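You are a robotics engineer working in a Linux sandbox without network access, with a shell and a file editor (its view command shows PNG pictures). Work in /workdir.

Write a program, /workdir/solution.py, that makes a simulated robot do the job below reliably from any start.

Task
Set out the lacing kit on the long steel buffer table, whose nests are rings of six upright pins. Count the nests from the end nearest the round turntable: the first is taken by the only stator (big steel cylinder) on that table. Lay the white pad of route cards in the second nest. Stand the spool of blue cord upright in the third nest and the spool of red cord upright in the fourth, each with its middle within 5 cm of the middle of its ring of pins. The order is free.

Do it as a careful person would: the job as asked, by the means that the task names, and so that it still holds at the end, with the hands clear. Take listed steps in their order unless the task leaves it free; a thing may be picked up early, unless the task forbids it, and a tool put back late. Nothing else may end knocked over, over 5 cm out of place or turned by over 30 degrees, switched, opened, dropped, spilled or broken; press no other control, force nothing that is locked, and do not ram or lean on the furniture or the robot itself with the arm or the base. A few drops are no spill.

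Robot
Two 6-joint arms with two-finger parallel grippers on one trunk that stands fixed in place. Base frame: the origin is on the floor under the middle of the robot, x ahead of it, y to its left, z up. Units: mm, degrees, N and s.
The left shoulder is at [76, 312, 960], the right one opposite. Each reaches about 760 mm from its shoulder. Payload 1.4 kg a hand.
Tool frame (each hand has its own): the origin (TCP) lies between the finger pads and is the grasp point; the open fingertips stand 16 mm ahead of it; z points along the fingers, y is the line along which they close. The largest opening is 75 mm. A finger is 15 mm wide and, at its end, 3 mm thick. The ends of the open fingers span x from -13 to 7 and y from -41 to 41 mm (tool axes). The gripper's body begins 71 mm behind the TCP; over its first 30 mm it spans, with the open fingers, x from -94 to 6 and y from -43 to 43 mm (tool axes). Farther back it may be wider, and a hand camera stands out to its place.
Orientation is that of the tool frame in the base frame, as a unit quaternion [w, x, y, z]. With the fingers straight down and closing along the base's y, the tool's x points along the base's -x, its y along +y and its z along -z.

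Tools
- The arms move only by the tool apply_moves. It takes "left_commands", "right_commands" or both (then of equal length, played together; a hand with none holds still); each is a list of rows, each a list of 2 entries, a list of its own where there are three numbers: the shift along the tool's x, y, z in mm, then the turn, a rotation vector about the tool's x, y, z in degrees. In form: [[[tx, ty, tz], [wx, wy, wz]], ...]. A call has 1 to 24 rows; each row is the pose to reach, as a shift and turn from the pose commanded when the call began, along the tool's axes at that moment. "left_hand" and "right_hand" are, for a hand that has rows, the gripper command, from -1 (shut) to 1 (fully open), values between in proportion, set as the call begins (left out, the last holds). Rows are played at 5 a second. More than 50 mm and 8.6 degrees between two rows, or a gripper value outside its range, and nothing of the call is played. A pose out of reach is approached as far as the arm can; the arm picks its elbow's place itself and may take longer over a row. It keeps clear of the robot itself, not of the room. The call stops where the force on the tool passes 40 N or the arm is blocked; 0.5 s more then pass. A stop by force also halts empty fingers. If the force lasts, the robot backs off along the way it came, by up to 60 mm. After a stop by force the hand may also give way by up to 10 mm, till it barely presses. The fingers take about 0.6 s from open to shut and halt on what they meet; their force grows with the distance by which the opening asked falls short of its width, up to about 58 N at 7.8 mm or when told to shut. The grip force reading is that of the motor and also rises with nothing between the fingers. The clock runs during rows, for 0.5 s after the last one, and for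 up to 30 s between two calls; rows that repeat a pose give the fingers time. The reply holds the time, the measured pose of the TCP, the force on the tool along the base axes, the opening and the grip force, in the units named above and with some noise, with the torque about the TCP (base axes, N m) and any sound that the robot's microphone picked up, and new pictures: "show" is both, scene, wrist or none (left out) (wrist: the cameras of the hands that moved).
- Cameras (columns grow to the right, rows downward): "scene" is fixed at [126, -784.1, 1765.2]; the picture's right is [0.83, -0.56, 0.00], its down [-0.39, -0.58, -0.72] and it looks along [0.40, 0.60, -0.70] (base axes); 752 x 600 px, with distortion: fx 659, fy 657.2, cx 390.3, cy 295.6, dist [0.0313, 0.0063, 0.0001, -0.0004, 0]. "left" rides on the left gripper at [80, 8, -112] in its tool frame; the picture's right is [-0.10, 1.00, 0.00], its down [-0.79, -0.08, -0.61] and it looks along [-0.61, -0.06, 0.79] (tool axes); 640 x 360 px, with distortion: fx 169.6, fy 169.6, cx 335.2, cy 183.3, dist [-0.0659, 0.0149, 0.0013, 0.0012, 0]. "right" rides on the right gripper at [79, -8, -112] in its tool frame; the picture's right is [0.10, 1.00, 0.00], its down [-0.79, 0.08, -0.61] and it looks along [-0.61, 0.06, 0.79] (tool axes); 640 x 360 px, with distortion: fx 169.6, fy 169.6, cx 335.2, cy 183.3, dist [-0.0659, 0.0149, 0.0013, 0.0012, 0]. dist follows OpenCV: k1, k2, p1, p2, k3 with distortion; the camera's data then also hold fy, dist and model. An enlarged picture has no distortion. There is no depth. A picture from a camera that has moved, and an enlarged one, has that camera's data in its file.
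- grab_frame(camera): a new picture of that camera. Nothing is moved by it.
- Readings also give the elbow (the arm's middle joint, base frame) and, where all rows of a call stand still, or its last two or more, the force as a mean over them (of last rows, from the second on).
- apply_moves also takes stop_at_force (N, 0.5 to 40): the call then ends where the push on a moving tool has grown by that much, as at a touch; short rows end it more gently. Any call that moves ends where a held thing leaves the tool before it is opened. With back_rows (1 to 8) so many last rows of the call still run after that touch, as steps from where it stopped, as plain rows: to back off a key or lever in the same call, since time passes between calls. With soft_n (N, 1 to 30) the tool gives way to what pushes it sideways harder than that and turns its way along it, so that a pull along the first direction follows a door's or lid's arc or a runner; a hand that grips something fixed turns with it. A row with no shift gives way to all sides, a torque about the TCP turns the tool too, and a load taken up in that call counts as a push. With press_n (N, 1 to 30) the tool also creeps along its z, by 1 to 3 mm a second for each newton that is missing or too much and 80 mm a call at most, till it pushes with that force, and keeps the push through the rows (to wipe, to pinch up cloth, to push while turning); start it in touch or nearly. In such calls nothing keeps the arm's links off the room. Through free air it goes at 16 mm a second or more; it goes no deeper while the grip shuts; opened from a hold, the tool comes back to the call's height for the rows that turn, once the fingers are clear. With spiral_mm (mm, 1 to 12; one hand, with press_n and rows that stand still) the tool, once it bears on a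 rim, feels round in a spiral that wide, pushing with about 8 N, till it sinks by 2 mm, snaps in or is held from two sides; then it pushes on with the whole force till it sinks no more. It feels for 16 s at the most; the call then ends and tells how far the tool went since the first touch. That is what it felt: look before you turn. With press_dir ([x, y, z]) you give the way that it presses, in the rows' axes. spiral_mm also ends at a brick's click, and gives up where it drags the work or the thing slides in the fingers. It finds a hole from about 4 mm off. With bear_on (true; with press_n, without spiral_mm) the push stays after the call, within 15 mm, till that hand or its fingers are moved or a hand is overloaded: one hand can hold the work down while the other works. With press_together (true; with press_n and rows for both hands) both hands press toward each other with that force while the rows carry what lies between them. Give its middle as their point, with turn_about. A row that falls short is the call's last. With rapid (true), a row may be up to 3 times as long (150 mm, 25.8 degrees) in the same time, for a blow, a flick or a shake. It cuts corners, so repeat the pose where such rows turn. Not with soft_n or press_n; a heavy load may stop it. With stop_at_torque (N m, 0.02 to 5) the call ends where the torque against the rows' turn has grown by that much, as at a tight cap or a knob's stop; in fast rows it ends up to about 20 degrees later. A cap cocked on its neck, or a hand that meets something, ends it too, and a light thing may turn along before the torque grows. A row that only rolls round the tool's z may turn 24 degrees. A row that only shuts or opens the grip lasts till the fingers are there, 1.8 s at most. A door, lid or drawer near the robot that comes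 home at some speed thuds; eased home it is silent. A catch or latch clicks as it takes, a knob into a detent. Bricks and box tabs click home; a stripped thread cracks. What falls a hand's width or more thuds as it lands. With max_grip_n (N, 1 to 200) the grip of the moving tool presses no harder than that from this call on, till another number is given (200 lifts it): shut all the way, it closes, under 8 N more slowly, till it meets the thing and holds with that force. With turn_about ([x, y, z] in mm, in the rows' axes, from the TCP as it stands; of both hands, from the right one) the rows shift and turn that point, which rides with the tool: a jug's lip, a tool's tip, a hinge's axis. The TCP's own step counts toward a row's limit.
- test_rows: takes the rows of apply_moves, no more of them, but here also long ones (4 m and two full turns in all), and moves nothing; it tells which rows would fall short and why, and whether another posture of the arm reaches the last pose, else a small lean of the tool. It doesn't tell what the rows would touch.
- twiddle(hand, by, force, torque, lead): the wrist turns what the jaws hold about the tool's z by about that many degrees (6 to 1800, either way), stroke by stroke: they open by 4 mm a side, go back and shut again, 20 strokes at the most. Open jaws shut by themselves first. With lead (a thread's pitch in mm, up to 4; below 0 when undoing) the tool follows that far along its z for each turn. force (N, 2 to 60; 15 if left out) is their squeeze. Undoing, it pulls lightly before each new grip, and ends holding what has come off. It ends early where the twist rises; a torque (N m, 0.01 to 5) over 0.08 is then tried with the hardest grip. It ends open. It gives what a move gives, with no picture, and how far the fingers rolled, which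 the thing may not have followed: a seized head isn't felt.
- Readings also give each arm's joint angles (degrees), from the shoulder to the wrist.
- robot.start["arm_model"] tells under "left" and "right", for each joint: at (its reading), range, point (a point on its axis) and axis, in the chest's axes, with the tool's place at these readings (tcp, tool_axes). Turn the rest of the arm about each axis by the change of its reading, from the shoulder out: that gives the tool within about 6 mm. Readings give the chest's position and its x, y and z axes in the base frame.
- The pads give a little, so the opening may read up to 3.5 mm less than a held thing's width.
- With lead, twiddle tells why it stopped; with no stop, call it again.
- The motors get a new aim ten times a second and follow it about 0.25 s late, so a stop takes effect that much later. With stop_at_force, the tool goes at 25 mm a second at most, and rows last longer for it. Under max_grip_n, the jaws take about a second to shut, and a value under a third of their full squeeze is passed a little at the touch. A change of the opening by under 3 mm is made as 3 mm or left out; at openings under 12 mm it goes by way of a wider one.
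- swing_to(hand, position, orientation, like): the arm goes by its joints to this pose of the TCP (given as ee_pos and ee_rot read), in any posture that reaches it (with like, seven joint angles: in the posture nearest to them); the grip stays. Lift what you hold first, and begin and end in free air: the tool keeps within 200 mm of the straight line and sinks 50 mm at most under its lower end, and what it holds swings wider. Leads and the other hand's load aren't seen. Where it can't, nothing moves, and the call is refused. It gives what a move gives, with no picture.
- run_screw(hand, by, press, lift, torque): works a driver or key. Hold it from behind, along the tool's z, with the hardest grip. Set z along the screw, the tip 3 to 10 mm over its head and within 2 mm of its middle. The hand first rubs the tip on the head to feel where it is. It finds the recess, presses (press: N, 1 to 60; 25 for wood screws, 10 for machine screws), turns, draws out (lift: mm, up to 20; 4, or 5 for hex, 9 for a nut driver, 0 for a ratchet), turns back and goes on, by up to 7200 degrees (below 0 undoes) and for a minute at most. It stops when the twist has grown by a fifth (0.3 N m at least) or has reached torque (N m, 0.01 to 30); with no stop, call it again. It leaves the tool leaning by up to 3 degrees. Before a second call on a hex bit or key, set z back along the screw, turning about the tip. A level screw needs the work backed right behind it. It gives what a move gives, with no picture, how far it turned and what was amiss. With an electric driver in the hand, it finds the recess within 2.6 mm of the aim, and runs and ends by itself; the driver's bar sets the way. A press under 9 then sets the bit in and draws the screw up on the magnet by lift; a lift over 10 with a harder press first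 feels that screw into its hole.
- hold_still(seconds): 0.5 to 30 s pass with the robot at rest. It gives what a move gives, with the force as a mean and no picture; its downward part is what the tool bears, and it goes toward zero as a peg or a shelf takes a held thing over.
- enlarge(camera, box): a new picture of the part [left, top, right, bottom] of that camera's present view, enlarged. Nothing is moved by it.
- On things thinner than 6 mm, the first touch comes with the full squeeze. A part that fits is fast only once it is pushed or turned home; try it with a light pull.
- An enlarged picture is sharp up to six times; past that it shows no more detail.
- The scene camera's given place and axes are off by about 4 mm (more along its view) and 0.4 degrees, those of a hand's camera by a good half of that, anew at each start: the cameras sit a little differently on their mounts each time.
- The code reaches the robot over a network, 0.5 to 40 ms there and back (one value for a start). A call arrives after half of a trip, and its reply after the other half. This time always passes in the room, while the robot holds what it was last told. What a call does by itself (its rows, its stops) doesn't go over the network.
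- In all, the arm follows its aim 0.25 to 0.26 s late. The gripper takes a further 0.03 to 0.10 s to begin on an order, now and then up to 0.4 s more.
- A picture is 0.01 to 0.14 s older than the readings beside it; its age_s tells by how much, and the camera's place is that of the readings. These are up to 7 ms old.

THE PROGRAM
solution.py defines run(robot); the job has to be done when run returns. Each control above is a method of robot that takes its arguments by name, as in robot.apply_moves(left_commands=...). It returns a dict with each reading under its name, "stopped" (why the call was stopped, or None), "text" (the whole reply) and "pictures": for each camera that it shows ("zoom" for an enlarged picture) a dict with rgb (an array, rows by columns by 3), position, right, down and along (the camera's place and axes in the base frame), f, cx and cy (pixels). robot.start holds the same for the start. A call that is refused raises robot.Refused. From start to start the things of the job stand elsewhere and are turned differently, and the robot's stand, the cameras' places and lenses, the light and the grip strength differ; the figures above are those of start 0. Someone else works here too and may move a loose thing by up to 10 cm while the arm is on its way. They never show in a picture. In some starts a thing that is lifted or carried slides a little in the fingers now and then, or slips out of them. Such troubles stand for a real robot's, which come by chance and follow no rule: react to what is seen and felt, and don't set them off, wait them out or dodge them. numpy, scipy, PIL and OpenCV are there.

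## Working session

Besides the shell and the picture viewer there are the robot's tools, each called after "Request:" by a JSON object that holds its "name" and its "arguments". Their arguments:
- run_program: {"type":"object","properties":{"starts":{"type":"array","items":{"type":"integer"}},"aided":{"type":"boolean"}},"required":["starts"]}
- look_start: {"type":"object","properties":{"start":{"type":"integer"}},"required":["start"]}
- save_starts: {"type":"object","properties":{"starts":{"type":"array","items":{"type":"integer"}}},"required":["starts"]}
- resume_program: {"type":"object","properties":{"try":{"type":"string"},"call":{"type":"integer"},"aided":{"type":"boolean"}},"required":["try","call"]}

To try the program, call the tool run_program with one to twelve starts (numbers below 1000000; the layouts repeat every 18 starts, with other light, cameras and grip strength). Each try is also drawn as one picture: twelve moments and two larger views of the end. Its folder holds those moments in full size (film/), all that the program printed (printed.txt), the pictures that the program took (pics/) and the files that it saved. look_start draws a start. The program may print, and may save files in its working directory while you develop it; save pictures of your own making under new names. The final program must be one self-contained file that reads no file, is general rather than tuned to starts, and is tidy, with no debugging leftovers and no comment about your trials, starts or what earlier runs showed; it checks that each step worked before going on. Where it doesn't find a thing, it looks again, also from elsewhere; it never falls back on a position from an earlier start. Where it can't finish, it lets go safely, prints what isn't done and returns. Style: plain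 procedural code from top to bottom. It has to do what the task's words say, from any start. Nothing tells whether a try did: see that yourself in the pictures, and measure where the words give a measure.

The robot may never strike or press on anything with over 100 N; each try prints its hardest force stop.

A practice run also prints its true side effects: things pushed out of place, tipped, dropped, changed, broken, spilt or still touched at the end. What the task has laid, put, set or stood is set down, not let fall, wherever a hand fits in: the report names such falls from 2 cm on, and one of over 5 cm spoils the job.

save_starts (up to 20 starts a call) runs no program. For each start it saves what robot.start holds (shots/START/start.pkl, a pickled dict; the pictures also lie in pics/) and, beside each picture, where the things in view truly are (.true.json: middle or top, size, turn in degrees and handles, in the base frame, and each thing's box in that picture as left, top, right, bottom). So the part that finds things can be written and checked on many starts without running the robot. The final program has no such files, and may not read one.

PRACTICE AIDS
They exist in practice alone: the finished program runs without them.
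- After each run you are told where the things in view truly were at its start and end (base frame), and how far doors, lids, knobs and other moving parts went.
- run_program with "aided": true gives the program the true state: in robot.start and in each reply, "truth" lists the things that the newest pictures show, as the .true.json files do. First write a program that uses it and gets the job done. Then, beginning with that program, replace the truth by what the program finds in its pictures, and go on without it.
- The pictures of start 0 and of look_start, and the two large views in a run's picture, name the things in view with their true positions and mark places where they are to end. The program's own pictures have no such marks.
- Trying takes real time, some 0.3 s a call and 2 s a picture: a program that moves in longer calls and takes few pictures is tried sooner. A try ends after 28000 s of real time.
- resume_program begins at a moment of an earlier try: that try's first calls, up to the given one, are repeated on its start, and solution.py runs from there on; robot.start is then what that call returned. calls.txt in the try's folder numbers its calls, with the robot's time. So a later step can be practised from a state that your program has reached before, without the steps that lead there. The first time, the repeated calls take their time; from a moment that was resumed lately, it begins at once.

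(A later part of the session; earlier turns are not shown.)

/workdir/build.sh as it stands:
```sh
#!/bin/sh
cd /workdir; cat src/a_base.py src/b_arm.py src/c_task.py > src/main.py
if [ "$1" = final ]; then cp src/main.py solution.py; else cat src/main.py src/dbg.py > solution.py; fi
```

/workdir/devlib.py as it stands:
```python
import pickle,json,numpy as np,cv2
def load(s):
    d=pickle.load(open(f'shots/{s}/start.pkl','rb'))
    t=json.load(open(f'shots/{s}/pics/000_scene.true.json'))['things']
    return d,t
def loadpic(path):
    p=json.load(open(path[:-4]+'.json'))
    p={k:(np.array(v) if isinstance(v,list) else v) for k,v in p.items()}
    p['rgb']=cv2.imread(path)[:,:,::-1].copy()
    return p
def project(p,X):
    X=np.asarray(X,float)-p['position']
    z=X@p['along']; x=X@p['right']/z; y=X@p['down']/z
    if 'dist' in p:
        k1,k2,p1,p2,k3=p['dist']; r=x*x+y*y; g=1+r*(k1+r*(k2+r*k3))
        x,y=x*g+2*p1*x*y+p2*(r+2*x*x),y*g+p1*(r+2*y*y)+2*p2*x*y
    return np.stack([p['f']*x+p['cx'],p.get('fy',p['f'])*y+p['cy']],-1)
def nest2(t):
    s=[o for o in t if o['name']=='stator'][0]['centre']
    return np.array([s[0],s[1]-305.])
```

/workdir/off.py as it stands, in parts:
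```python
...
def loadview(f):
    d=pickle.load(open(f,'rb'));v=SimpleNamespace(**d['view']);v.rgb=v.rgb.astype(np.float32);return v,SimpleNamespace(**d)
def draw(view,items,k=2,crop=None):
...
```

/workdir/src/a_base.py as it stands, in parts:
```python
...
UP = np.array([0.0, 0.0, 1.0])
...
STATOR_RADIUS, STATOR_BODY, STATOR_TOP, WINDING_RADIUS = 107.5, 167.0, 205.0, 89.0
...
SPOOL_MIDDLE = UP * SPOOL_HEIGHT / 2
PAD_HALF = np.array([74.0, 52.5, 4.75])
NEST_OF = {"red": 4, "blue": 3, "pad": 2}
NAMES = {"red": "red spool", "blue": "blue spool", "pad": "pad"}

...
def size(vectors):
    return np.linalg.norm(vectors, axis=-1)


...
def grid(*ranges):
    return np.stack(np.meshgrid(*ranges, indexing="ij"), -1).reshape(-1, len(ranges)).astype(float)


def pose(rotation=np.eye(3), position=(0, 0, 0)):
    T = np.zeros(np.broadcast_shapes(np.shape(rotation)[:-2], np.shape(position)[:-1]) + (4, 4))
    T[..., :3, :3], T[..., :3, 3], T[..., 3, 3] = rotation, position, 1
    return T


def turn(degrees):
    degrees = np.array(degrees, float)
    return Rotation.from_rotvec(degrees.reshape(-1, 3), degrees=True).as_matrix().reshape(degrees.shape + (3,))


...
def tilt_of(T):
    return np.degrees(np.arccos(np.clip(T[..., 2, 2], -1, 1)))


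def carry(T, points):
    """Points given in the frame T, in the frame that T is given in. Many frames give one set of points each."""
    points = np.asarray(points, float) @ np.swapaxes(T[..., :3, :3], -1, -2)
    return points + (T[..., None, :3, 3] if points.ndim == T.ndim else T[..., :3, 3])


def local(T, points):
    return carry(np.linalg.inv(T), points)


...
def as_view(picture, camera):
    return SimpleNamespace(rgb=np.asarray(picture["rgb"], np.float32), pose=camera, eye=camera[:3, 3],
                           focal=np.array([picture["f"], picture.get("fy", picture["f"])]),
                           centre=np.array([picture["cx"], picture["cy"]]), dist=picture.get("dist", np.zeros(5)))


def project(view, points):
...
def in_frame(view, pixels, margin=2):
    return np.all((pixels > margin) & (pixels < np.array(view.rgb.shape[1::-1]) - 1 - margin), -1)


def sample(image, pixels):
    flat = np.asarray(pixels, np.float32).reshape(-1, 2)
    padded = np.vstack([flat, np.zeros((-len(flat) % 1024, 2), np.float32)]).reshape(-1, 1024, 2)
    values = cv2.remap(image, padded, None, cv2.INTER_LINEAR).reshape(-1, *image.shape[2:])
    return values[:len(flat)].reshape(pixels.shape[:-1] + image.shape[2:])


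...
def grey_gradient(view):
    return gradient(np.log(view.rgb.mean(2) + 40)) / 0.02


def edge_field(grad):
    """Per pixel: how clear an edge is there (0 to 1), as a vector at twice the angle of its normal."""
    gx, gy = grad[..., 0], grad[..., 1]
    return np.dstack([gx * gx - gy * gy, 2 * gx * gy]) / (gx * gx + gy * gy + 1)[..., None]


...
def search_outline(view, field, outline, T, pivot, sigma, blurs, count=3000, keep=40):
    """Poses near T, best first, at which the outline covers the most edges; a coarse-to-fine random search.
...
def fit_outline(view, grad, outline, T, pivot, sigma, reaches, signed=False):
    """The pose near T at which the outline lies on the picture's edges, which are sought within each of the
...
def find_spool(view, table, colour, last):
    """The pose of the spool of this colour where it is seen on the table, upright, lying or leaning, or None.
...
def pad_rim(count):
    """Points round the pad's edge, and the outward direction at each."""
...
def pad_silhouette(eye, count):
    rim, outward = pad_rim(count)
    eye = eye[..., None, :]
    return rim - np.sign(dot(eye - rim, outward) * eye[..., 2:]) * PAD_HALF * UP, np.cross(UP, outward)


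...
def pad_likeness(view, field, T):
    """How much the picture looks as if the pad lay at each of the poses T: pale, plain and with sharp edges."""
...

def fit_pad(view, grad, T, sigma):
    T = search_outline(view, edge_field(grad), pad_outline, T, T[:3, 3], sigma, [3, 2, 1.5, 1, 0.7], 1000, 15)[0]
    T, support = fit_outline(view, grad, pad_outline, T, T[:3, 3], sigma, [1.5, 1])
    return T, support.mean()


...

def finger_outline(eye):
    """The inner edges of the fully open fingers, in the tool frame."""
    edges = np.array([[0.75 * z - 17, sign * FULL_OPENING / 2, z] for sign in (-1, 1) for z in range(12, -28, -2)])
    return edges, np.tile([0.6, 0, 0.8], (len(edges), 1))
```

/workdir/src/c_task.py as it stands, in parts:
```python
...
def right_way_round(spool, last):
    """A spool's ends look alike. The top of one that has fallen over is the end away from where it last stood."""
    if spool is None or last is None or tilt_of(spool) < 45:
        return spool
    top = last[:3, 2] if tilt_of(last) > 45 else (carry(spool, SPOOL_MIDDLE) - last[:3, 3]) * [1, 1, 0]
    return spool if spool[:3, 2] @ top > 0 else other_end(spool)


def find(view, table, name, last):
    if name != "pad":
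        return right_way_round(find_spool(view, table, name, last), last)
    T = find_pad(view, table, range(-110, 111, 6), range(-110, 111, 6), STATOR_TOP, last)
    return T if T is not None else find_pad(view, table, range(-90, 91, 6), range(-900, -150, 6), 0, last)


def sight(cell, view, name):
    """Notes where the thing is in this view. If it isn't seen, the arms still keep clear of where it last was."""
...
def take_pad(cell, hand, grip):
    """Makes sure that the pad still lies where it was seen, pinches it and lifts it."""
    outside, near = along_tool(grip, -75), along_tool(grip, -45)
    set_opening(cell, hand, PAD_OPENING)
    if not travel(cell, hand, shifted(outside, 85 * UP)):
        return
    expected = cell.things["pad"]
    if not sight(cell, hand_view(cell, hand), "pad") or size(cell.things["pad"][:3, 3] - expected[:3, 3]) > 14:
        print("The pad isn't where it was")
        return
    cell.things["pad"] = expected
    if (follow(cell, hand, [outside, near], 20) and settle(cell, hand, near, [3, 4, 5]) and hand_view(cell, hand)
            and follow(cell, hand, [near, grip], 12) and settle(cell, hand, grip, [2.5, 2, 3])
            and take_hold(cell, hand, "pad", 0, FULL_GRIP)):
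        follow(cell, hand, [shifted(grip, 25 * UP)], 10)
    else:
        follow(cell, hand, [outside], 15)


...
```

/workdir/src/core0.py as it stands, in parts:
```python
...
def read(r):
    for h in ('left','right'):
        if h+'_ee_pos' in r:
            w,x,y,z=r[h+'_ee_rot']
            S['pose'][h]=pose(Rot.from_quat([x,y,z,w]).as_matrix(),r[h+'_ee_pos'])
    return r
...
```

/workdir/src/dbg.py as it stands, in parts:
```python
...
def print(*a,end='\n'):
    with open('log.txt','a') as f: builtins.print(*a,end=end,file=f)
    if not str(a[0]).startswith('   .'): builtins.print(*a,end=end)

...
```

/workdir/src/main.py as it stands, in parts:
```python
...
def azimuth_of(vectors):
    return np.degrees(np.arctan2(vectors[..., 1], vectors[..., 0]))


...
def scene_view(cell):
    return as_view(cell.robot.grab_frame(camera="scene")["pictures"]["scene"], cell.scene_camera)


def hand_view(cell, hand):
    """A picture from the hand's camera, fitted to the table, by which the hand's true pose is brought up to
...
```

```bash
cd /workdir && grep -A1 "fell short" runs/031_start58/log.txt | cut -c1-100; grep "   . text" runs/031_start58/log.txt | cut -c300-; grep -B14 -A12 "fell short" runs/031_start58/log.txt | grep -v "  . text" | cut -c1-200; sed -n 55,62p runs/031_start58/calls.txt | cut -c1-300; for r in 025_start40 025_start45 027_start41; do grep -B3 -A5 "The pad isn't where" runs/$r/log.txt runs/$r/printed.txt -h| cut -c1-160; done
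```

```text
The right arm stopped: it fell short
   . follow right False go [-17.8  -5.5  74.4  -0.7 -10.6  -0.4] miss [ -0.8  -3.6 -66.4  -2.2  11.8
.7] | left_elbow: [-31.8, 191.8, 1168.1] | right_ee_pos: [541.0, -198.1, 1089.5] | right_ee_rot: [0.539, -0.1, 0.835, 0.043] | right_contact_force: [7.3, -0.1, 3.0] | right_wrist_torque: [-0.04, 0.19, -0.04] | right_gripper_width: 65.9 | right_grip_force: 16.0 | right_joint angles: [12.5, 4.2, 0.0, 98.1, 12.3, 91.0, -1.8] | right_elbow: [98.0, -290.9, 1222.9] | right joints allow a turn about the tool's z of [13.  -0.5 98.1  4.9 -1.4 -2.2]
   . view013   . hand_view right True tool [ 534.9 -190.3 1140.9] off [-3.  -2.3 -7.8] tw [-0.7  1.4  2.3] w 67.0
   . check_spool True flange [ -6.   -0.2 -14.9] [ 537.7 -189.6 1076.1] tilt 12 yaw -44
   . follow right True go [  7.6  -5.3 -58.9  -3.   11.8  -0.4] miss [-1.4  0.6  8.9  1.2 -1.2  0.2] slack 75
   . view014   . hand_view right True tool [ 541.3 -195.7 1092. ] off [-3.  -2.3 -5.9] tw [-0.6  1.5  2.4] w 66.2
   . check_spool True flange [ -5.2  -0.2 -23. ] [ 528.8 -200.6 1030.6] tilt 4 yaw -46
   . follow right True go [  7.7   2.2 -34.6   0.3   4.2   0.1] miss [ 3.1  0.6 20.6  0.8 -3.7 -0.2] slack 76
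   . follow right True go [ -3.1  -0.6 -22.6  -0.8   3.7   0.2] miss [ 3.8  1.  22.1  0.7 -3.7 -0.2] slack 77
   . follow right True go [ -3.8  -1.  -24.1  -0.7   3.7   0.2] miss [ 5.1  1.1 23.4  0.7 -3.9  0. ] slack 77
   . follow right True go [ -5.1  -1.1 -25.4  -0.7   3.9  -0. ] miss [ 6.3  1.5 25.3  0.9 -4.4 -0.1] slack 77
   . follow right True go [ -6.3  -1.5 -25.3  -0.9   4.4   0.1] miss [ 7.4  2.4 24.5  1.  -4.6 -0. ] slack 77
   . follow right True go [ -7.4  -2.4 -24.5  -1.    4.6   0. ] miss [ 7.6  2.2 24.2  1.  -4.6 -0. ] slack 77
   . lower_onto_table False [ 7.6  2.2 15.2]
   . stand_spool at call 59
   . plan_route ends 5 27 least 6
The right arm stopped: it fell short
   . follow right False go [-17.8  -5.5  74.4  -0.7 -10.6  -0.4] miss [ -0.8  -3.6 -66.4  -2.2  11.8  -0.3] slack 77
   . stand_spool at call 60
   . plan_route ends 16 27 least 17
   . follow right True go [  0.8   3.6  66.4   2.2 -11.8   0.3] miss [-5.8  1.3  0.1  0.4  0.8  0.3] slack 77
   . view015   . hand_view right True tool [ 533.8 -197.7 1149. ] off [-2.4 -4.5 -7.2] tw [-0.5  1.6  2.4] w 65.9
   . check_spool True flange [ 12.5   0.8 -21.7] [ 539.6 -198.6 1072.5] tilt 23 yaw -47
   . follow right True go [ 22.7   3.9 -58.4  -2.6  22.9   0.2] miss [-0.   1.2  3.3 -0.1 -0.2  0.4] slack 51
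   . view016   . hand_view right True tool [ 555.7 -191.2 1096.1] off [-3.2 -3.  -4.6] tw [-0.5  1.6  2.4] w 65.9
   . check_spool True flange [ 12.   -0.1 -15.1] [ 533.1 -194.9 1019.9] tilt 3 yaw -43
   . follow right True go [ -4.9  -3.  -21.8  -0.3  -2.9  -0.3] miss [ 4.   2.6  4.4  0.8 -0.9  0. ] slack 62
   . follow right True go [-4.  -2.6 -6.4 -0.8  0.9 -0. ] miss [ 3.6  2.3  5.9  0.7 -1.4  0.4] slack 62
55 108.1 s apply_moves
56 109.3 s apply_moves
57 110.4 s apply_moves
58 111.5 s apply_moves
59 112.7 s apply_moves
60 116.8 s apply_moves
61 120.4 s apply_moves
62 121.2 s apply_moves
   . plan_route ends 74 54 least 36
   . view015   . hand_view left True tool [ 451.6  240.  1290.5] off [  7.3  -3.8 -11.5] tw [-1.  -0.4  3.6] w 43.9
   . find pad [ 540.9  347.1 1209.8] tilt 0 yaw 89 rel [  6.9 -66.1 209.8]
The pad isn't where it was
   . plan_route ends 55 118 least 48
   . find red [ 536.3 -500.1  999.5] tilt 0 yaw -0 rel [ 3.1  1.8 -0.5]
   . find blue [ 533.2 -199.4  999.9] tilt 0 yaw 0 rel [-0.3 -2.6 -0.1]
   . find pad [ 530.4  338.1 1209.9] tilt 0 yaw 90 rel [ -3.6 -75.1 209.9]
   . move_pad at call 65
--
The right hand takes the blue spool from [540. 116.] to [ 534. -197.]
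The right arm stopped: it fell short
The left hand takes the pad from [ 531.  338. 1210.]
The pad isn't where it was
The left hand takes the pad from [ 530.  338. 1210.]
The red spool is in nest 4
The blue spool is in nest 3
The pad is in nest 2
   . plan_route ends 78 60 least 46
   . view015   . hand_view left True tool [ 374.8  295.5 1297.1] off [-8.5  0.8  0.4] tw [-0.6  0.5  0.9] w 44.1
   . find pad None rel None
The pad isn't where it was
   . plan_route ends 63 91 least 34
   . find red [ 475.1 -500.1  999.3] tilt 0 yaw -0 rel [-4.7 -0.8 -0.7]
   . find blue [ 482.1 -193.1  998.6] tilt 0 yaw 0 rel [ 1.8  1.3 -1.4]
   . find pad [ 481.3  349.6 1209.5] tilt 0 yaw 90 rel [  0.1 -66.  209.5]
   . move_pad at call 58
--
The right hand takes the red spool from [ 521. -223.] to [ 480. -499.]
The right hand takes the blue spool from [446. 135.] to [ 480. -194.]
The left hand takes the pad from [ 488.  349. 1210.]
The pad isn't where it was
The left hand takes the pad from [ 481.  350. 1210.]
The red spool is in nest 4
The blue spool is in nest 3
The pad is in nest 2
   . follow left True go [-36.1 128.7 141.3 -90.4 -24.8  59.1] miss [ 2.2 -0.8 -3.8  0.2 -0.   0.2] slack 28
   . view015   . hand_view left True tool [ 433.   273.8 1293.6] off [7.4 4.4 7.6] tw [ 1.8  0.7 -0.1] w 43.9
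   . find pad None rel None
The pad isn't where it was
   . plan_route ends 60 118 least 58
   . follow left True go [-166.2  199.8 -163.6   64.6   61.6   -5.2] miss [-0.  -2.4  1.6 -0.5 -0.2  0.1] slack 45
   . find red [ 538.5 -491.8  998.5] tilt 0 yaw -0 rel [-0.9  3.4 -1.5]
   . find blue [ 538.5 -189.7  998.9] tilt 0 yaw -0 rel [-1.9  0.4 -1.1]
   . find pad [ 542.1  354.2 1209.5] tilt 1 yaw 90 rel [ -0.  -65.6 209.5]
--
   . follow left True go [ 167.2 -200.9  163.9  -63.1  -63.     8.2] miss [-2.7  0.4  1.5  0.3  0.1 -0.1] slack 27
   . view016   . hand_view left True tool [ 430.4  270.6 1296.5] off [6.5 4.1 7.1] tw [ 2.   1.2 -0.1] w 43.9
   . find pad None rel None
The pad isn't where it was
   . plan_route ends 64 118 least 62
   . follow left True go [-163.6  203.  -166.5   63.6   63.    -7.5] miss [ 2.4 -1.9 -0.8 -0.5 -0.2 -0.1] slack 46
   . find red [ 538.7 -491.7  998.4] tilt 0 yaw 0 rel [-0.8  3.4 -1.6]
   . find blue [ 538.3 -190.1  999.4] tilt 0 yaw 0 rel [-2.1  0.1 -0.6]
   . find pad [ 541.9  353.6 1209.7] tilt 1 yaw 90 rel [ -0.3 -66.2 209.7]
--
The right hand takes the red spool from [ 493. -218.] to [ 539. -495.]
The right hand takes the blue spool from [489.  98.] to [ 540. -190.]
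The left hand takes the pad from [ 542.  354. 1210.]
The pad isn't where it was
The left hand takes the pad from [ 542.  354. 1209.]
The pad isn't where it was
The left hand takes the pad from [ 542.  354. 1210.]
The red spool is in nest 4
The blue spool is in nest 3
The pad is in nest 2
```

```bash
cd /workdir && cat t29.py && python t29.py 027_start41:15 025_start45:15 025_start40:15 031_start58:22
```

```text
exec(open('off.py').read())
ims=[]
for a in sys.argv[1:]:
    r,n=a.split(':');v,d=loadview(f'runs/{r}/view{int(n):03d}.pkl')
    im=draw(v,[(d.table,table_outline,(0,255,0))],1);im=cv2.resize(im,None,fx=1.2,fy=1.2);cv2.putText(im,a,(5,15),0,0.5,(0,255,255));ims.append(im)
while len(ims)%2: ims.append(ims[0]*0)
cv2.imwrite('pics/a.png',np.vstack([np.hstack(ims[i:i+2]) for i in range(0,len(ims),2)]))
```

View /workdir/pics/a.png

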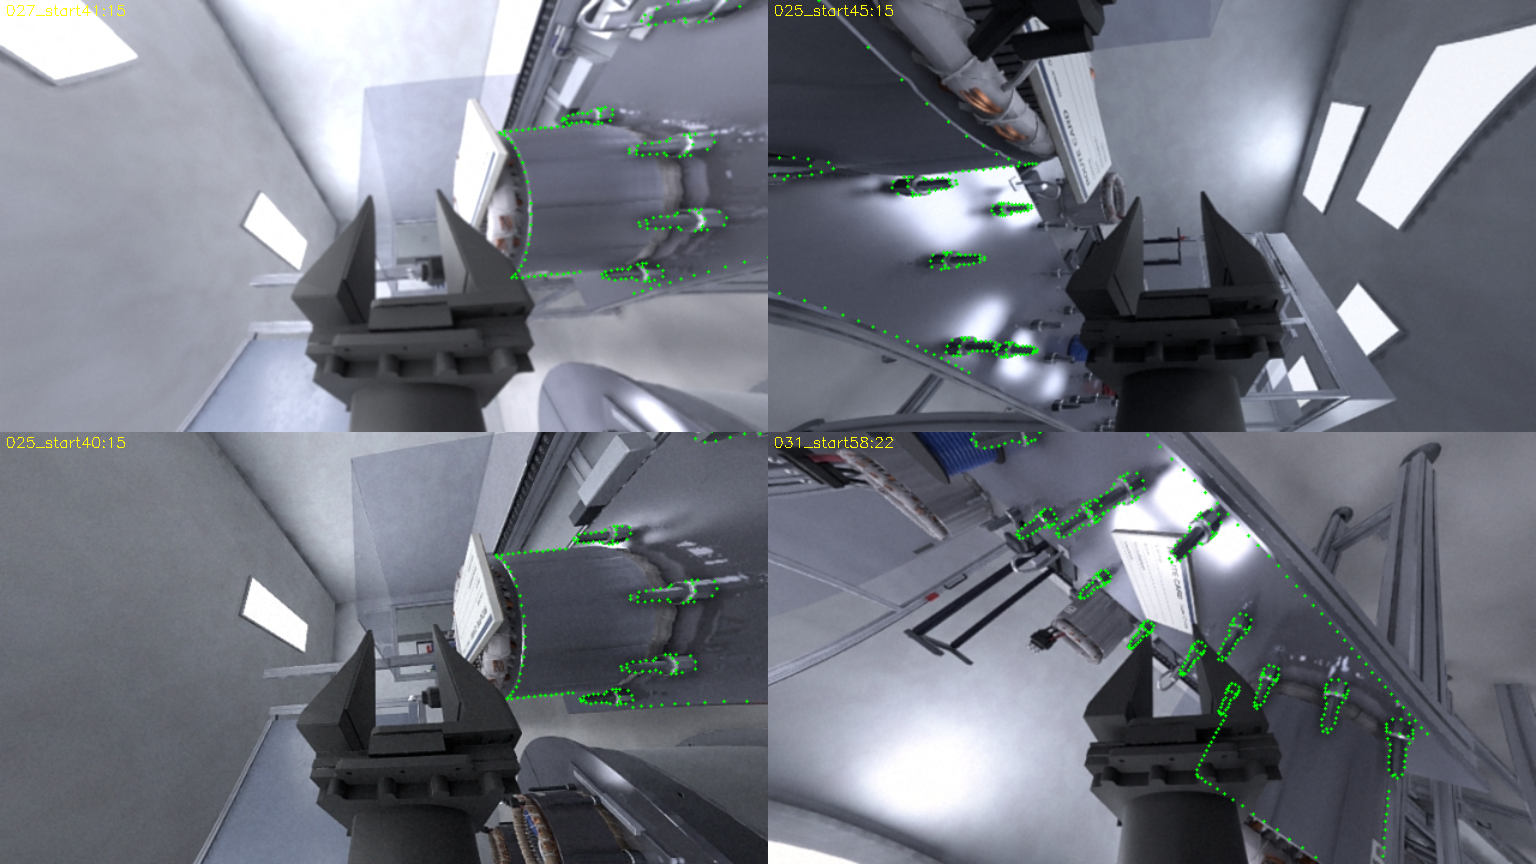

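```bash
cd /workdir && python - <<'EOF'
import re
p='src/a_base.py';s=open(p).read()
a=s.index('def fit_pad(');b=s.index('def finger_outline(')
new='''def fit_pad(view, grad, T):
    """The pad's pose near T, and how well it suits the picture by its edges and by being paler than what is round it."""
    T, support = fit_outline(view, grad, pad_outline, T, T[:3, 3], PAD_SIGMA, [1.5, 1])
    rim, outward = pad_rim(20)
    inside = project(view, carry(T, rim + PAD_HALF * UP - 1.5 * outward))
    outside = project(view, carry(T, pad_silhouette(local(T, view.eye), 20)[0] + 1.5 * outward))
    paler = np.log((sample(view.rgb, inside).mean(1) + 10) / (sample(view.rgb, outside).mean(1) + 10))
    return T, 0.4 * support.mean() + (np.tanh(paler / 0.2) * in_frame(view, outside)).mean()


def find_pad(view, table, last):
    """The pad's pose where it is seen lying flat on the stator or on the table, or None. Less evidence will do
    where it was last seen."""
    grad = grey_gradient(view)
    field = edge_field(grad)
    known = [last] if last is not None and tilt_of(last) < 3 else []
    guesses = list(known)
    for places in (grid(range(-110, 111, 6), range(-110, 111, 6), [STATOR_TOP]),
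                   grid(range(-90, 91, 6), range(-900, -150, 6), [0])):
        poses = np.array([table @ pose(turn(yaw * UP), places + PAD_HALF * UP) for yaw in range(0, 180, 6)])
        likeness = np.array([pad_likeness(view, field, T) for T in poses])
        guesses += [poses[i, likeness[i].argmax()] for i in np.argsort(-likeness.max(1))[:3]]
    found = [search_outline(view, field, pad_outline, T, T[:3, 3], PAD_SIGMA, [3, 2, 1.5, 1, 0.7], 1000, 15)[0]
             for T in guesses]
    T, _ = max((fit_pad(view, grad, T) for T in found), key=lambda fit: fit[1])

    # The pad's print and its sides make edges close to its rim, which a fit may have caught instead.
    beside = T @ pose(position=grid([-8, 0, 8], range(-10, 11, 5), [0]))
    T, score = max((fit_pad(view, grad, T) for T in beside), key=lambda fit: fit[1])
    as_before = known and size(T[:3, 3] - last[:3, 3]) < 14 and abs(T[:3, 0] @ last[:3, 1]) < 0.1
    global SCORE; SCORE=(score, pad_likeness(view, field, T[None])[0], T)
    return T if score + pad_likeness(view, field, T[None])[0] > (0.95 if as_before else 1.35) else None


'''
s=s[:a]+new+s[b:]
s=s.replace('''PAD_HALF = np.array([74.0, 52.5, 4.75])
''','''PAD_HALF = np.array([74.0, 52.5, 4.75])
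PAD_SIGMA = [8, 8, 0.4, 0.3, 0.3, 5]
''')
open(p,'w').write(s)
p='src/c_task.py';s=open(p).read()
s=s.replace('''    if name != "pad":
        return right_way_round(find_spool(view, table, name, last), last)
    T = find_pad(view, table, range(-110, 111, 6), range(-110, 111, 6), STATOR_TOP, last)
    return T if T is not None else find_pad(view, table, range(-90, 91, 6), range(-900, -150, 6), 0, last)
''','''    return find_pad(view, table, last) if name == "pad" else right_way_round(find_spool(view, table, name, last), last)
''')
s=s.replace('''    expected = cell.things["pad"]
    if not sight(cell, hand_view(cell, hand), "pad") or size(cell.things["pad"][:3, 3] - expected[:3, 3]) > 14:
''','''    expected, view = cell.things["pad"], hand_view(cell, hand)
    seen = sight(cell, scene_view(cell), "pad") or sight(cell, view, "pad")
    if not seen or size(cell.things["pad"][:3, 3] - expected[:3, 3]) > 12:
''')
open(p,'w').write(s)
EOF
./build.sh; cat off.py
cat > t40.py <<'EOF'
exec(open('off.py').read())
import time
R=pickle.load(open(f'padc{sys.argv[1]}.pkl','rb'))
O=[]
for kind,s,L,c in R:
    if kind in('gone','gonehand','notyet'): continue
    if kind=='start':
        d,t=D.load(s);cell=pickle.load(open(f'shots/{s}/cell.pkl','rb'));v=as_view(d['pictures']['scene'],cell.scene_camera);tab=cell.table
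    elif kind=='hand': v,d=loadview('runs/'+s);tab=d.table
    else:
        run='runs/'+s;cell=SimpleNamespace(**pickle.load(open(sorted(glob.glob(run+'/state*'))[0],'rb'))[0]);tab=cell.table
        if kind=='laid': v=as_view(D.loadpic(sorted(glob.glob(run+'/pics/*scene.png'))[-1]),cell.scene_camera)
        else: v,d=loadview(sorted(glob.glob(run+'/view*.pkl'))[-1])
    t0=time.process_time();T=find_pad(v,tab,None)
    O.append((kind,s,L,T,SCORE,time.process_time()-t0))
pickle.dump(O,open(f'pade{sys.argv[1]}.pkl','wb'))
EOF
cat > t41.py <<'EOF'
exec(open('off.py').read())
np.set_printoptions(precision=2,suppress=True,linewidth=200)
O=pickle.load(open('pade0.pkl','rb'))+pickle.load(open('pade1.pkl','rb'))
for kind in('start','hand','laid','laidhand'):
    Q=[o for o in O if o[0]==kind];e=np.array([size(o[4][2][:3,3]-o[2][:3,3]) for o in Q]);sc=np.array([o[4][0]+o[4][1] for o in Q])
    print(kind,len(Q),'time',np.mean([o[5] for o in Q]).round(1),'err',np.percentile(e[e<25],[50,75,90,95,100]),'score',np.sort(sc[e<25])[:8],'wrong',[(o[1],x.round(),y.round(2)) for o,x,y in zip(Q,e,sc) if x>=25])
EOF
export OMP_NUM_THREADS=1; (python t40.py 0 & python t40.py 1; wait); python t41.py
```

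```text
exec(open('src/main.py').read())
import devlib as D,time,sys,glob,pickle
from mont import mont
np.set_printoptions(suppress=True,precision=1,linewidth=200)
_d,_t=D.load(0);MOUNT={}
for h in SIDE:
    w,x,y,z=_d[h+'_ee_rot'];MOUNT[h]=np.linalg.inv(pose(Rotation.from_quat([x,y,z,w]).as_matrix(),_d[h+'_ee_pos']))@camera_pose(_d['pictures'][h])
def truth(s):
    _,t=D.load(s%18);c=D.nest2(t)
    sp=sorted([np.array(o['centre'])-39*UP for o in t if 'spool' in o['name'] and o['centre'][1]>-600],key=lambda c:c[1])
    return pose(position=[c[0],c[1]+305,1000]),dict(red=sp[0],blue=sp[1])
def regview(f,table):
    h='left' if 'left' in f else 'right';p=D.loadpic(f);v=as_view(p,camera_pose(p));T=v.pose@np.linalg.inv(MOUNT[h])
    t=fit_table(v,grey_gradient(v)*~hidden_by(v,T,gripper_balls(h,75)[3:])[...,None],table,carry(T,WRIST/2),[12,12,10,3,3,3])
    return None if t is None else as_view(p,table@np.linalg.inv(t)@v.pose)
def loadview(f):
    d=pickle.load(open(f,'rb'));v=SimpleNamespace(**d['view']);v.rgb=v.rgb.astype(np.float32);return v,SimpleNamespace(**d)
def draw(view,items,k=2,crop=None):
    im=cv2.resize(view.rgb[...,::-1].astype(np.uint8),None,fx=k,fy=k,interpolation=cv2.INTER_CUBIC)
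    for T,outline,c in items:
        px=project(view,carry(T,outline(local(T,view.eye))[0]))
        for q in px: cv2.circle(im,tuple(((q+.5)*k-.5).round().astype(int)),1,c,-1)
    if crop is not None:
        q=(project(view,np.array([crop[0]]))[0]+.5)*k
        im=cv2.getRectSubPix(im,(crop[1]*k,crop[2]*k),(float(q[0]),float(q[1])))
    return im
start 94 time 2.3 err [1.6  2.52 2.91 3.25 9.25] score [1.4  1.52 1.55 1.61 1.66 1.68 1.74 1.77] wrong [(1020, np.float64(543.0), np.float64(0.79))]
hand 46 time 2.0 err [ 4.14  6.83  8.84  9.01 14.84] score [1.18 1.2  1.22 1.27 1.3  1.37 1.37 1.4 ] wrong [('025_start42/view026.pkl', np.float64(324.0), np.float64(1.44)), ('025_start45/view015.pkl', np.float64(26.0), np.float64(1.08)), ('025_start45/view021.pkl', np.float64(335.0), np.float64(1.4)), ('027_start50/view028.pkl', np.float64(331.0), np.float64(1.46)), ('027_start14/view026.pkl', np.float64(323.0), np.float64(1.31)), ('027_start41/view022.pkl', np.float64(319.0), np.float64(1.38)), ('027_start47/view026.pkl', np.float64(316.0), np.float64(1.4)), ('031_start56/view026.pkl', np.float64(315.0), np.float64(1.5))]
laid 33 time 2.3 err [ 1.6   3.38  9.53 10.5  11.98] score [1.04 1.13 1.14 1.27 1.3  1.52 1.53 1.54] wrong [('027_start50', np.float64(397.0), np.float64(0.99)), ('027_start41', np.float64(394.0), np.float64(0.49))]
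laidhand 33 time 2.0 err [ 4.51  7.31  8.02  9.11 11.81] score [1.4  1.4  1.45 1.46 1.46 1.48 1.49 1.5 ] wrong []
```

```bash
cd /workdir && cat > t42.py <<'EOF'
exec(open('off.py').read())
O=pickle.load(open('pade0.pkl','rb'))+pickle.load(open('pade1.pkl','rb'))
ims=[]
for kind,s,L,T,SC,_ in O:
    if kind=='start' and (s==1020 or SC[0]+SC[1]<1.5):
        d,t=D.load(s);cell=pickle.load(open(f'shots/{s}/cell.pkl','rb'));v=as_view(d['pictures']['scene'],cell.scene_camera)
    elif kind=='laid' and SC[0]+SC[1]<1.35:
        run='runs/'+s;cell=SimpleNamespace(**pickle.load(open(sorted(glob.glob(run+'/state*'))[0],'rb'))[0])
        v=as_view(D.loadpic(sorted(glob.glob(run+'/pics/*scene.png'))[-1]),cell.scene_camera)
    else: continue
    im=draw(v,[(SC[2],pad_outline,(0,255,0))],3,(L[:3,3],130,98));cv2.putText(im,f'{s} {SC[0]:.2f} {SC[1]:.2f}',(5,15),0,0.5,(0,255,255));ims.append(im)
while len(ims)%3: ims.append(ims[0]*0)
cv2.imwrite('pics/a.png',np.vstack([np.hstack(ims[i:i+3]) for i in range(0,len(ims),3)]))
EOF
python t42.py
```

```text
(no output)
```

View /workdir/pics/a.png

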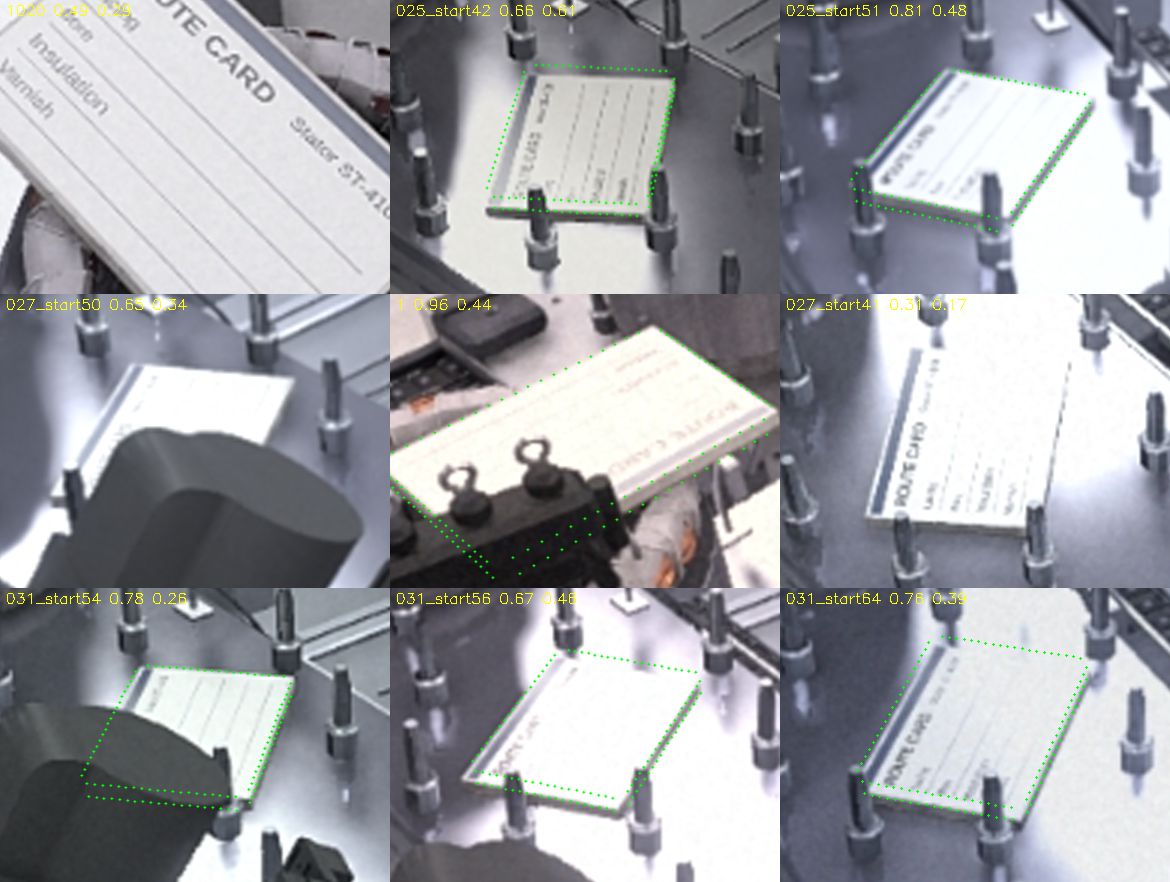

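```bash
cd /workdir && cat > t43.py <<'EOF'
exec(open('off.py').read())
s=int(sys.argv[1])
d,t=D.load(s);cell=pickle.load(open(f'shots/{s}/cell.pkl','rb'));v=as_view(d['pictures']['scene'],cell.scene_camera)
L=cell.table@pose(turn(90*UP),[-2,-65,209.75])
_f=fit_pad
def fit_pad(view,g,T):
    r=_f(view,g,T);print(local(L,T[:3,3]),local(L,r[0][:3,3]),round(azimuth_of(r[0][:3,0])),round(r[1],2),round(pad_likeness(view,edge_field(g),r[0][None])[0],2));return r
find_pad(v,cell.table,None)
print(v.eye,fit_pad(v,grey_gradient(v),L))
cv2.imwrite('pics/a.png',draw(v,[(L,pad_outline,(0,255,0)),(cell.table,table_outline,(0,0,255))],1))
EOF
python t43.py 1020 | head -24
```

```text
[ 0.6 -3.6 -0.4] [ 0.5 -3.7 -0.4] 90 0.4 0.7
[ 0.6 -3.8 -0.1] [ 0.5 -3.8 -0.1] 90 0.4 0.7
[ 0.9 -4.   0.3] [ 0.5 -4.   0.2] 90 0.4 0.7
[-137.3   74.4 -204.9] [-138.8   75.  -204.9] 96 0.2 0.26
[-489.1  -88.9 -205.1] [-489.   -88.8 -205.1] 173 0.42 0.29
[-109.1  -24.9 -204.8] [-109.1  -24.7 -204.8] 87 0.07 0.16
[-480.2  -98.1 -205.2] [-480.7  -97.7 -205.2] 173 0.1 0.13
[-485.1  -97.4 -205.1] [-485.6  -97.2 -205.1] 173 0.21 0.14
[-490.1  -96.8 -205.1] [-490.1  -96.7 -205.1] 173 0.34 0.16
[-495.   -96.1 -205.1] [-495.1  -96.2 -205.1] 173 0.35 0.18
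[-500.   -95.4 -205.1] [-500.6  -95.6 -205.1] 173 0.25 0.13
[-479.1  -90.2 -205.1] [-478.7  -90.3 -205.1] 173 0.14 0.2
[-484.1  -89.5 -205.1] [-484.1  -89.5 -205.1] 173 0.28 0.24
[-489.   -88.8 -205.1] [-489.1  -88.9 -205.1] 173 0.42 0.29
[-494.   -88.2 -205.1] [-494.5  -88.  -205.1] 173 0.49 0.29
[-498.9  -87.5 -205.1] [-498.9  -87.6 -205.1] 172 0.37 0.26
[-478.   -82.2 -205.1] [-477.8  -82.9 -205.1] 171 0.02 -0.06
[-483.   -81.6 -205.1] [-481.6  -82.2 -205.1] 170 0.03 -0.03
[-488.   -80.9 -205.1] [-487.8  -81.5 -205.1] 171 0.1 -0.02
[-492.9  -80.2 -205.1] [-492.7  -80.3 -205.1] 171 0.07 0.02
[-497.9  -79.6 -205.1] [-498.7  -79.2 -205.1] 171 0.01 -0.0
[0. 0. 0.] [ 0.5 -0.6 -0. ] 90 0.96 0.78
[ 856.9  450.8 1916. ] (array([[  -0. ,   -1. ,   -0. ,  529.5],
       [   1. ,   -0. ,    0. ,  343.3],
```

View /workdir/pics/a.png

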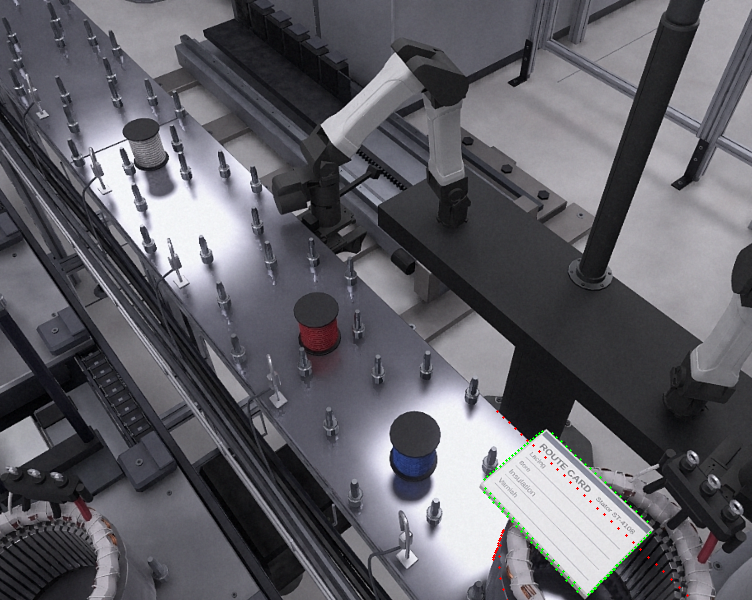

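```bash
cd /workdir && python - <<'EOF'
p='src/a_base.py';s=open(p).read()
s=s.replace('''def fit_pad(view, grad, T):
    """The pad's pose near T, and how well it suits the picture by its edges and by being paler than what is round it."""
''','''def fit_pad(view, grad, field, T):
    """The pad's pose near T, and how well it suits the picture by outline, contrast and likeness."""
''')
s=s.replace('''    return T, 0.4 * support.mean() + (np.tanh(paler / 0.2) * in_frame(view, outside)).mean()
''','''    contrast = (np.tanh(paler / 0.2) * in_frame(view, outside)).mean()
    return T, 0.4 * support.mean() + contrast + pad_likeness(view, field, T[None])[0]
''')
s=s.replace('fit_pad(view, grad, T) for','fit_pad(view, grad, field, T) for')
s=s.replace('''    global SCORE; SCORE=(score, pad_likeness(view, field, T[None])[0], T)
    return T if score + pad_likeness(view, field, T[None])[0] > (0.95 if as_before else 1.35) else None
''','''    global SCORE; SCORE=(score, 0, T)
    return T if score > (0.95 if as_before else 1.35) else None
''')
open(p,'w').write(s)
EOF
./build.sh; export OMP_NUM_THREADS=1; (python t40.py 0 & python t40.py 1; wait); python t41.py
```

```text
start 94 time 2.7 err [1.6  2.4  2.9  3.45 9.35] score [1.4  1.52 1.55 1.61 1.67 1.68 1.74 1.75] wrong []
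hand 46 time 2.2 err [ 4.67  8.22  9.12 10.35 14.84] score [1.18 1.2  1.22 1.27 1.3  1.37 1.4  1.44] wrong [('025_start42/view026.pkl', np.float64(324.0), np.float64(1.44)), ('025_start45/view015.pkl', np.float64(26.0), np.float64(1.08)), ('025_start45/view021.pkl', np.float64(335.0), np.float64(1.4)), ('027_start50/view028.pkl', np.float64(331.0), np.float64(1.46)), ('027_start14/view026.pkl', np.float64(323.0), np.float64(1.31)), ('027_start41/view022.pkl', np.float64(319.0), np.float64(1.38)), ('027_start47/view026.pkl', np.float64(317.0), np.float64(1.43)), ('031_start56/view026.pkl', np.float64(315.0), np.float64(1.5))]
laid 33 time 2.7 err [ 1.62  3.55  9.75 10.5  11.31] score [1.04 1.13 1.14 1.27 1.31 1.52 1.53 1.54] wrong [('027_start50', np.float64(397.0), np.float64(0.99)), ('027_start41', np.float64(32.0), np.float64(1.22))]
laidhand 33 time 2.3 err [ 4.27  6.4   9.27 10.63 11.96] score [1.4  1.43 1.45 1.46 1.46 1.49 1.49 1.5 ] wrong []
```

```bash
cd /workdir && python - <<'EOF'
import pickle,numpy as np
O=pickle.load(open('padb.pkl','rb'))
for kind in('gone','gonehand','notyet'):
    print(kind,np.sort([max(0.4*x['sup']+x['con2']+x['lik'] for x in c) for k,s,L,c in O if k==kind])[-8:].round(2))
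EOF
python - <<'EOF'
p='/workdir/src/a_base.py';s=open(p).read()
s=s.replace('''    global SCORE; SCORE=(score, 0, T)
''','').replace('(0.95 if as_before else 1.35)','(1 if as_before else 1.3)')
open(p,'w').write(s)
EOF
./build.sh; cat drop.py
```

```text
gone [0.71 0.78 0.79 0.8  0.94 0.97 1.   1.09]
gonehand [0.89 0.89 0.9  0.91 0.94 1.01 1.01 1.1 ]
notyet [0.81 0.81 0.81 0.85 0.89 0.97 1.01 1.22]

_travel=travel;_DROPS=[]
def travel(cell,hand,goal):
    arm=cell.arms[hand]
    if arm.load in ('red','blue') and arm.load not in _DROPS:
        _DROPS.append(arm.load)
        rng=np.random.default_rng(int(abs(cell.table[0,3]*1000))%10000+len(_DROPS)+SEED)
        T=tool(cell,hand);share=rng.uniform(0,1);mid=moved(T,difference(T,goal)*share)
        a=rng.uniform(0,360);mid=moved(mid,np.r_[0,0,10,TILT*turn(a*UP)[:,0]])
        if room_for(cell,hand)(mid)>5: _travel(cell,hand,mid)
        set_opening(cell,hand,75);cell.robot.hold_still(seconds=0.5);set_opening(cell,hand,62,20)
        print(f'   . DROPPED {arm.load} at {tool(cell,hand)[:3,3]} w {arm.width}')
        return False
    return _travel(cell,hand,goal)
```

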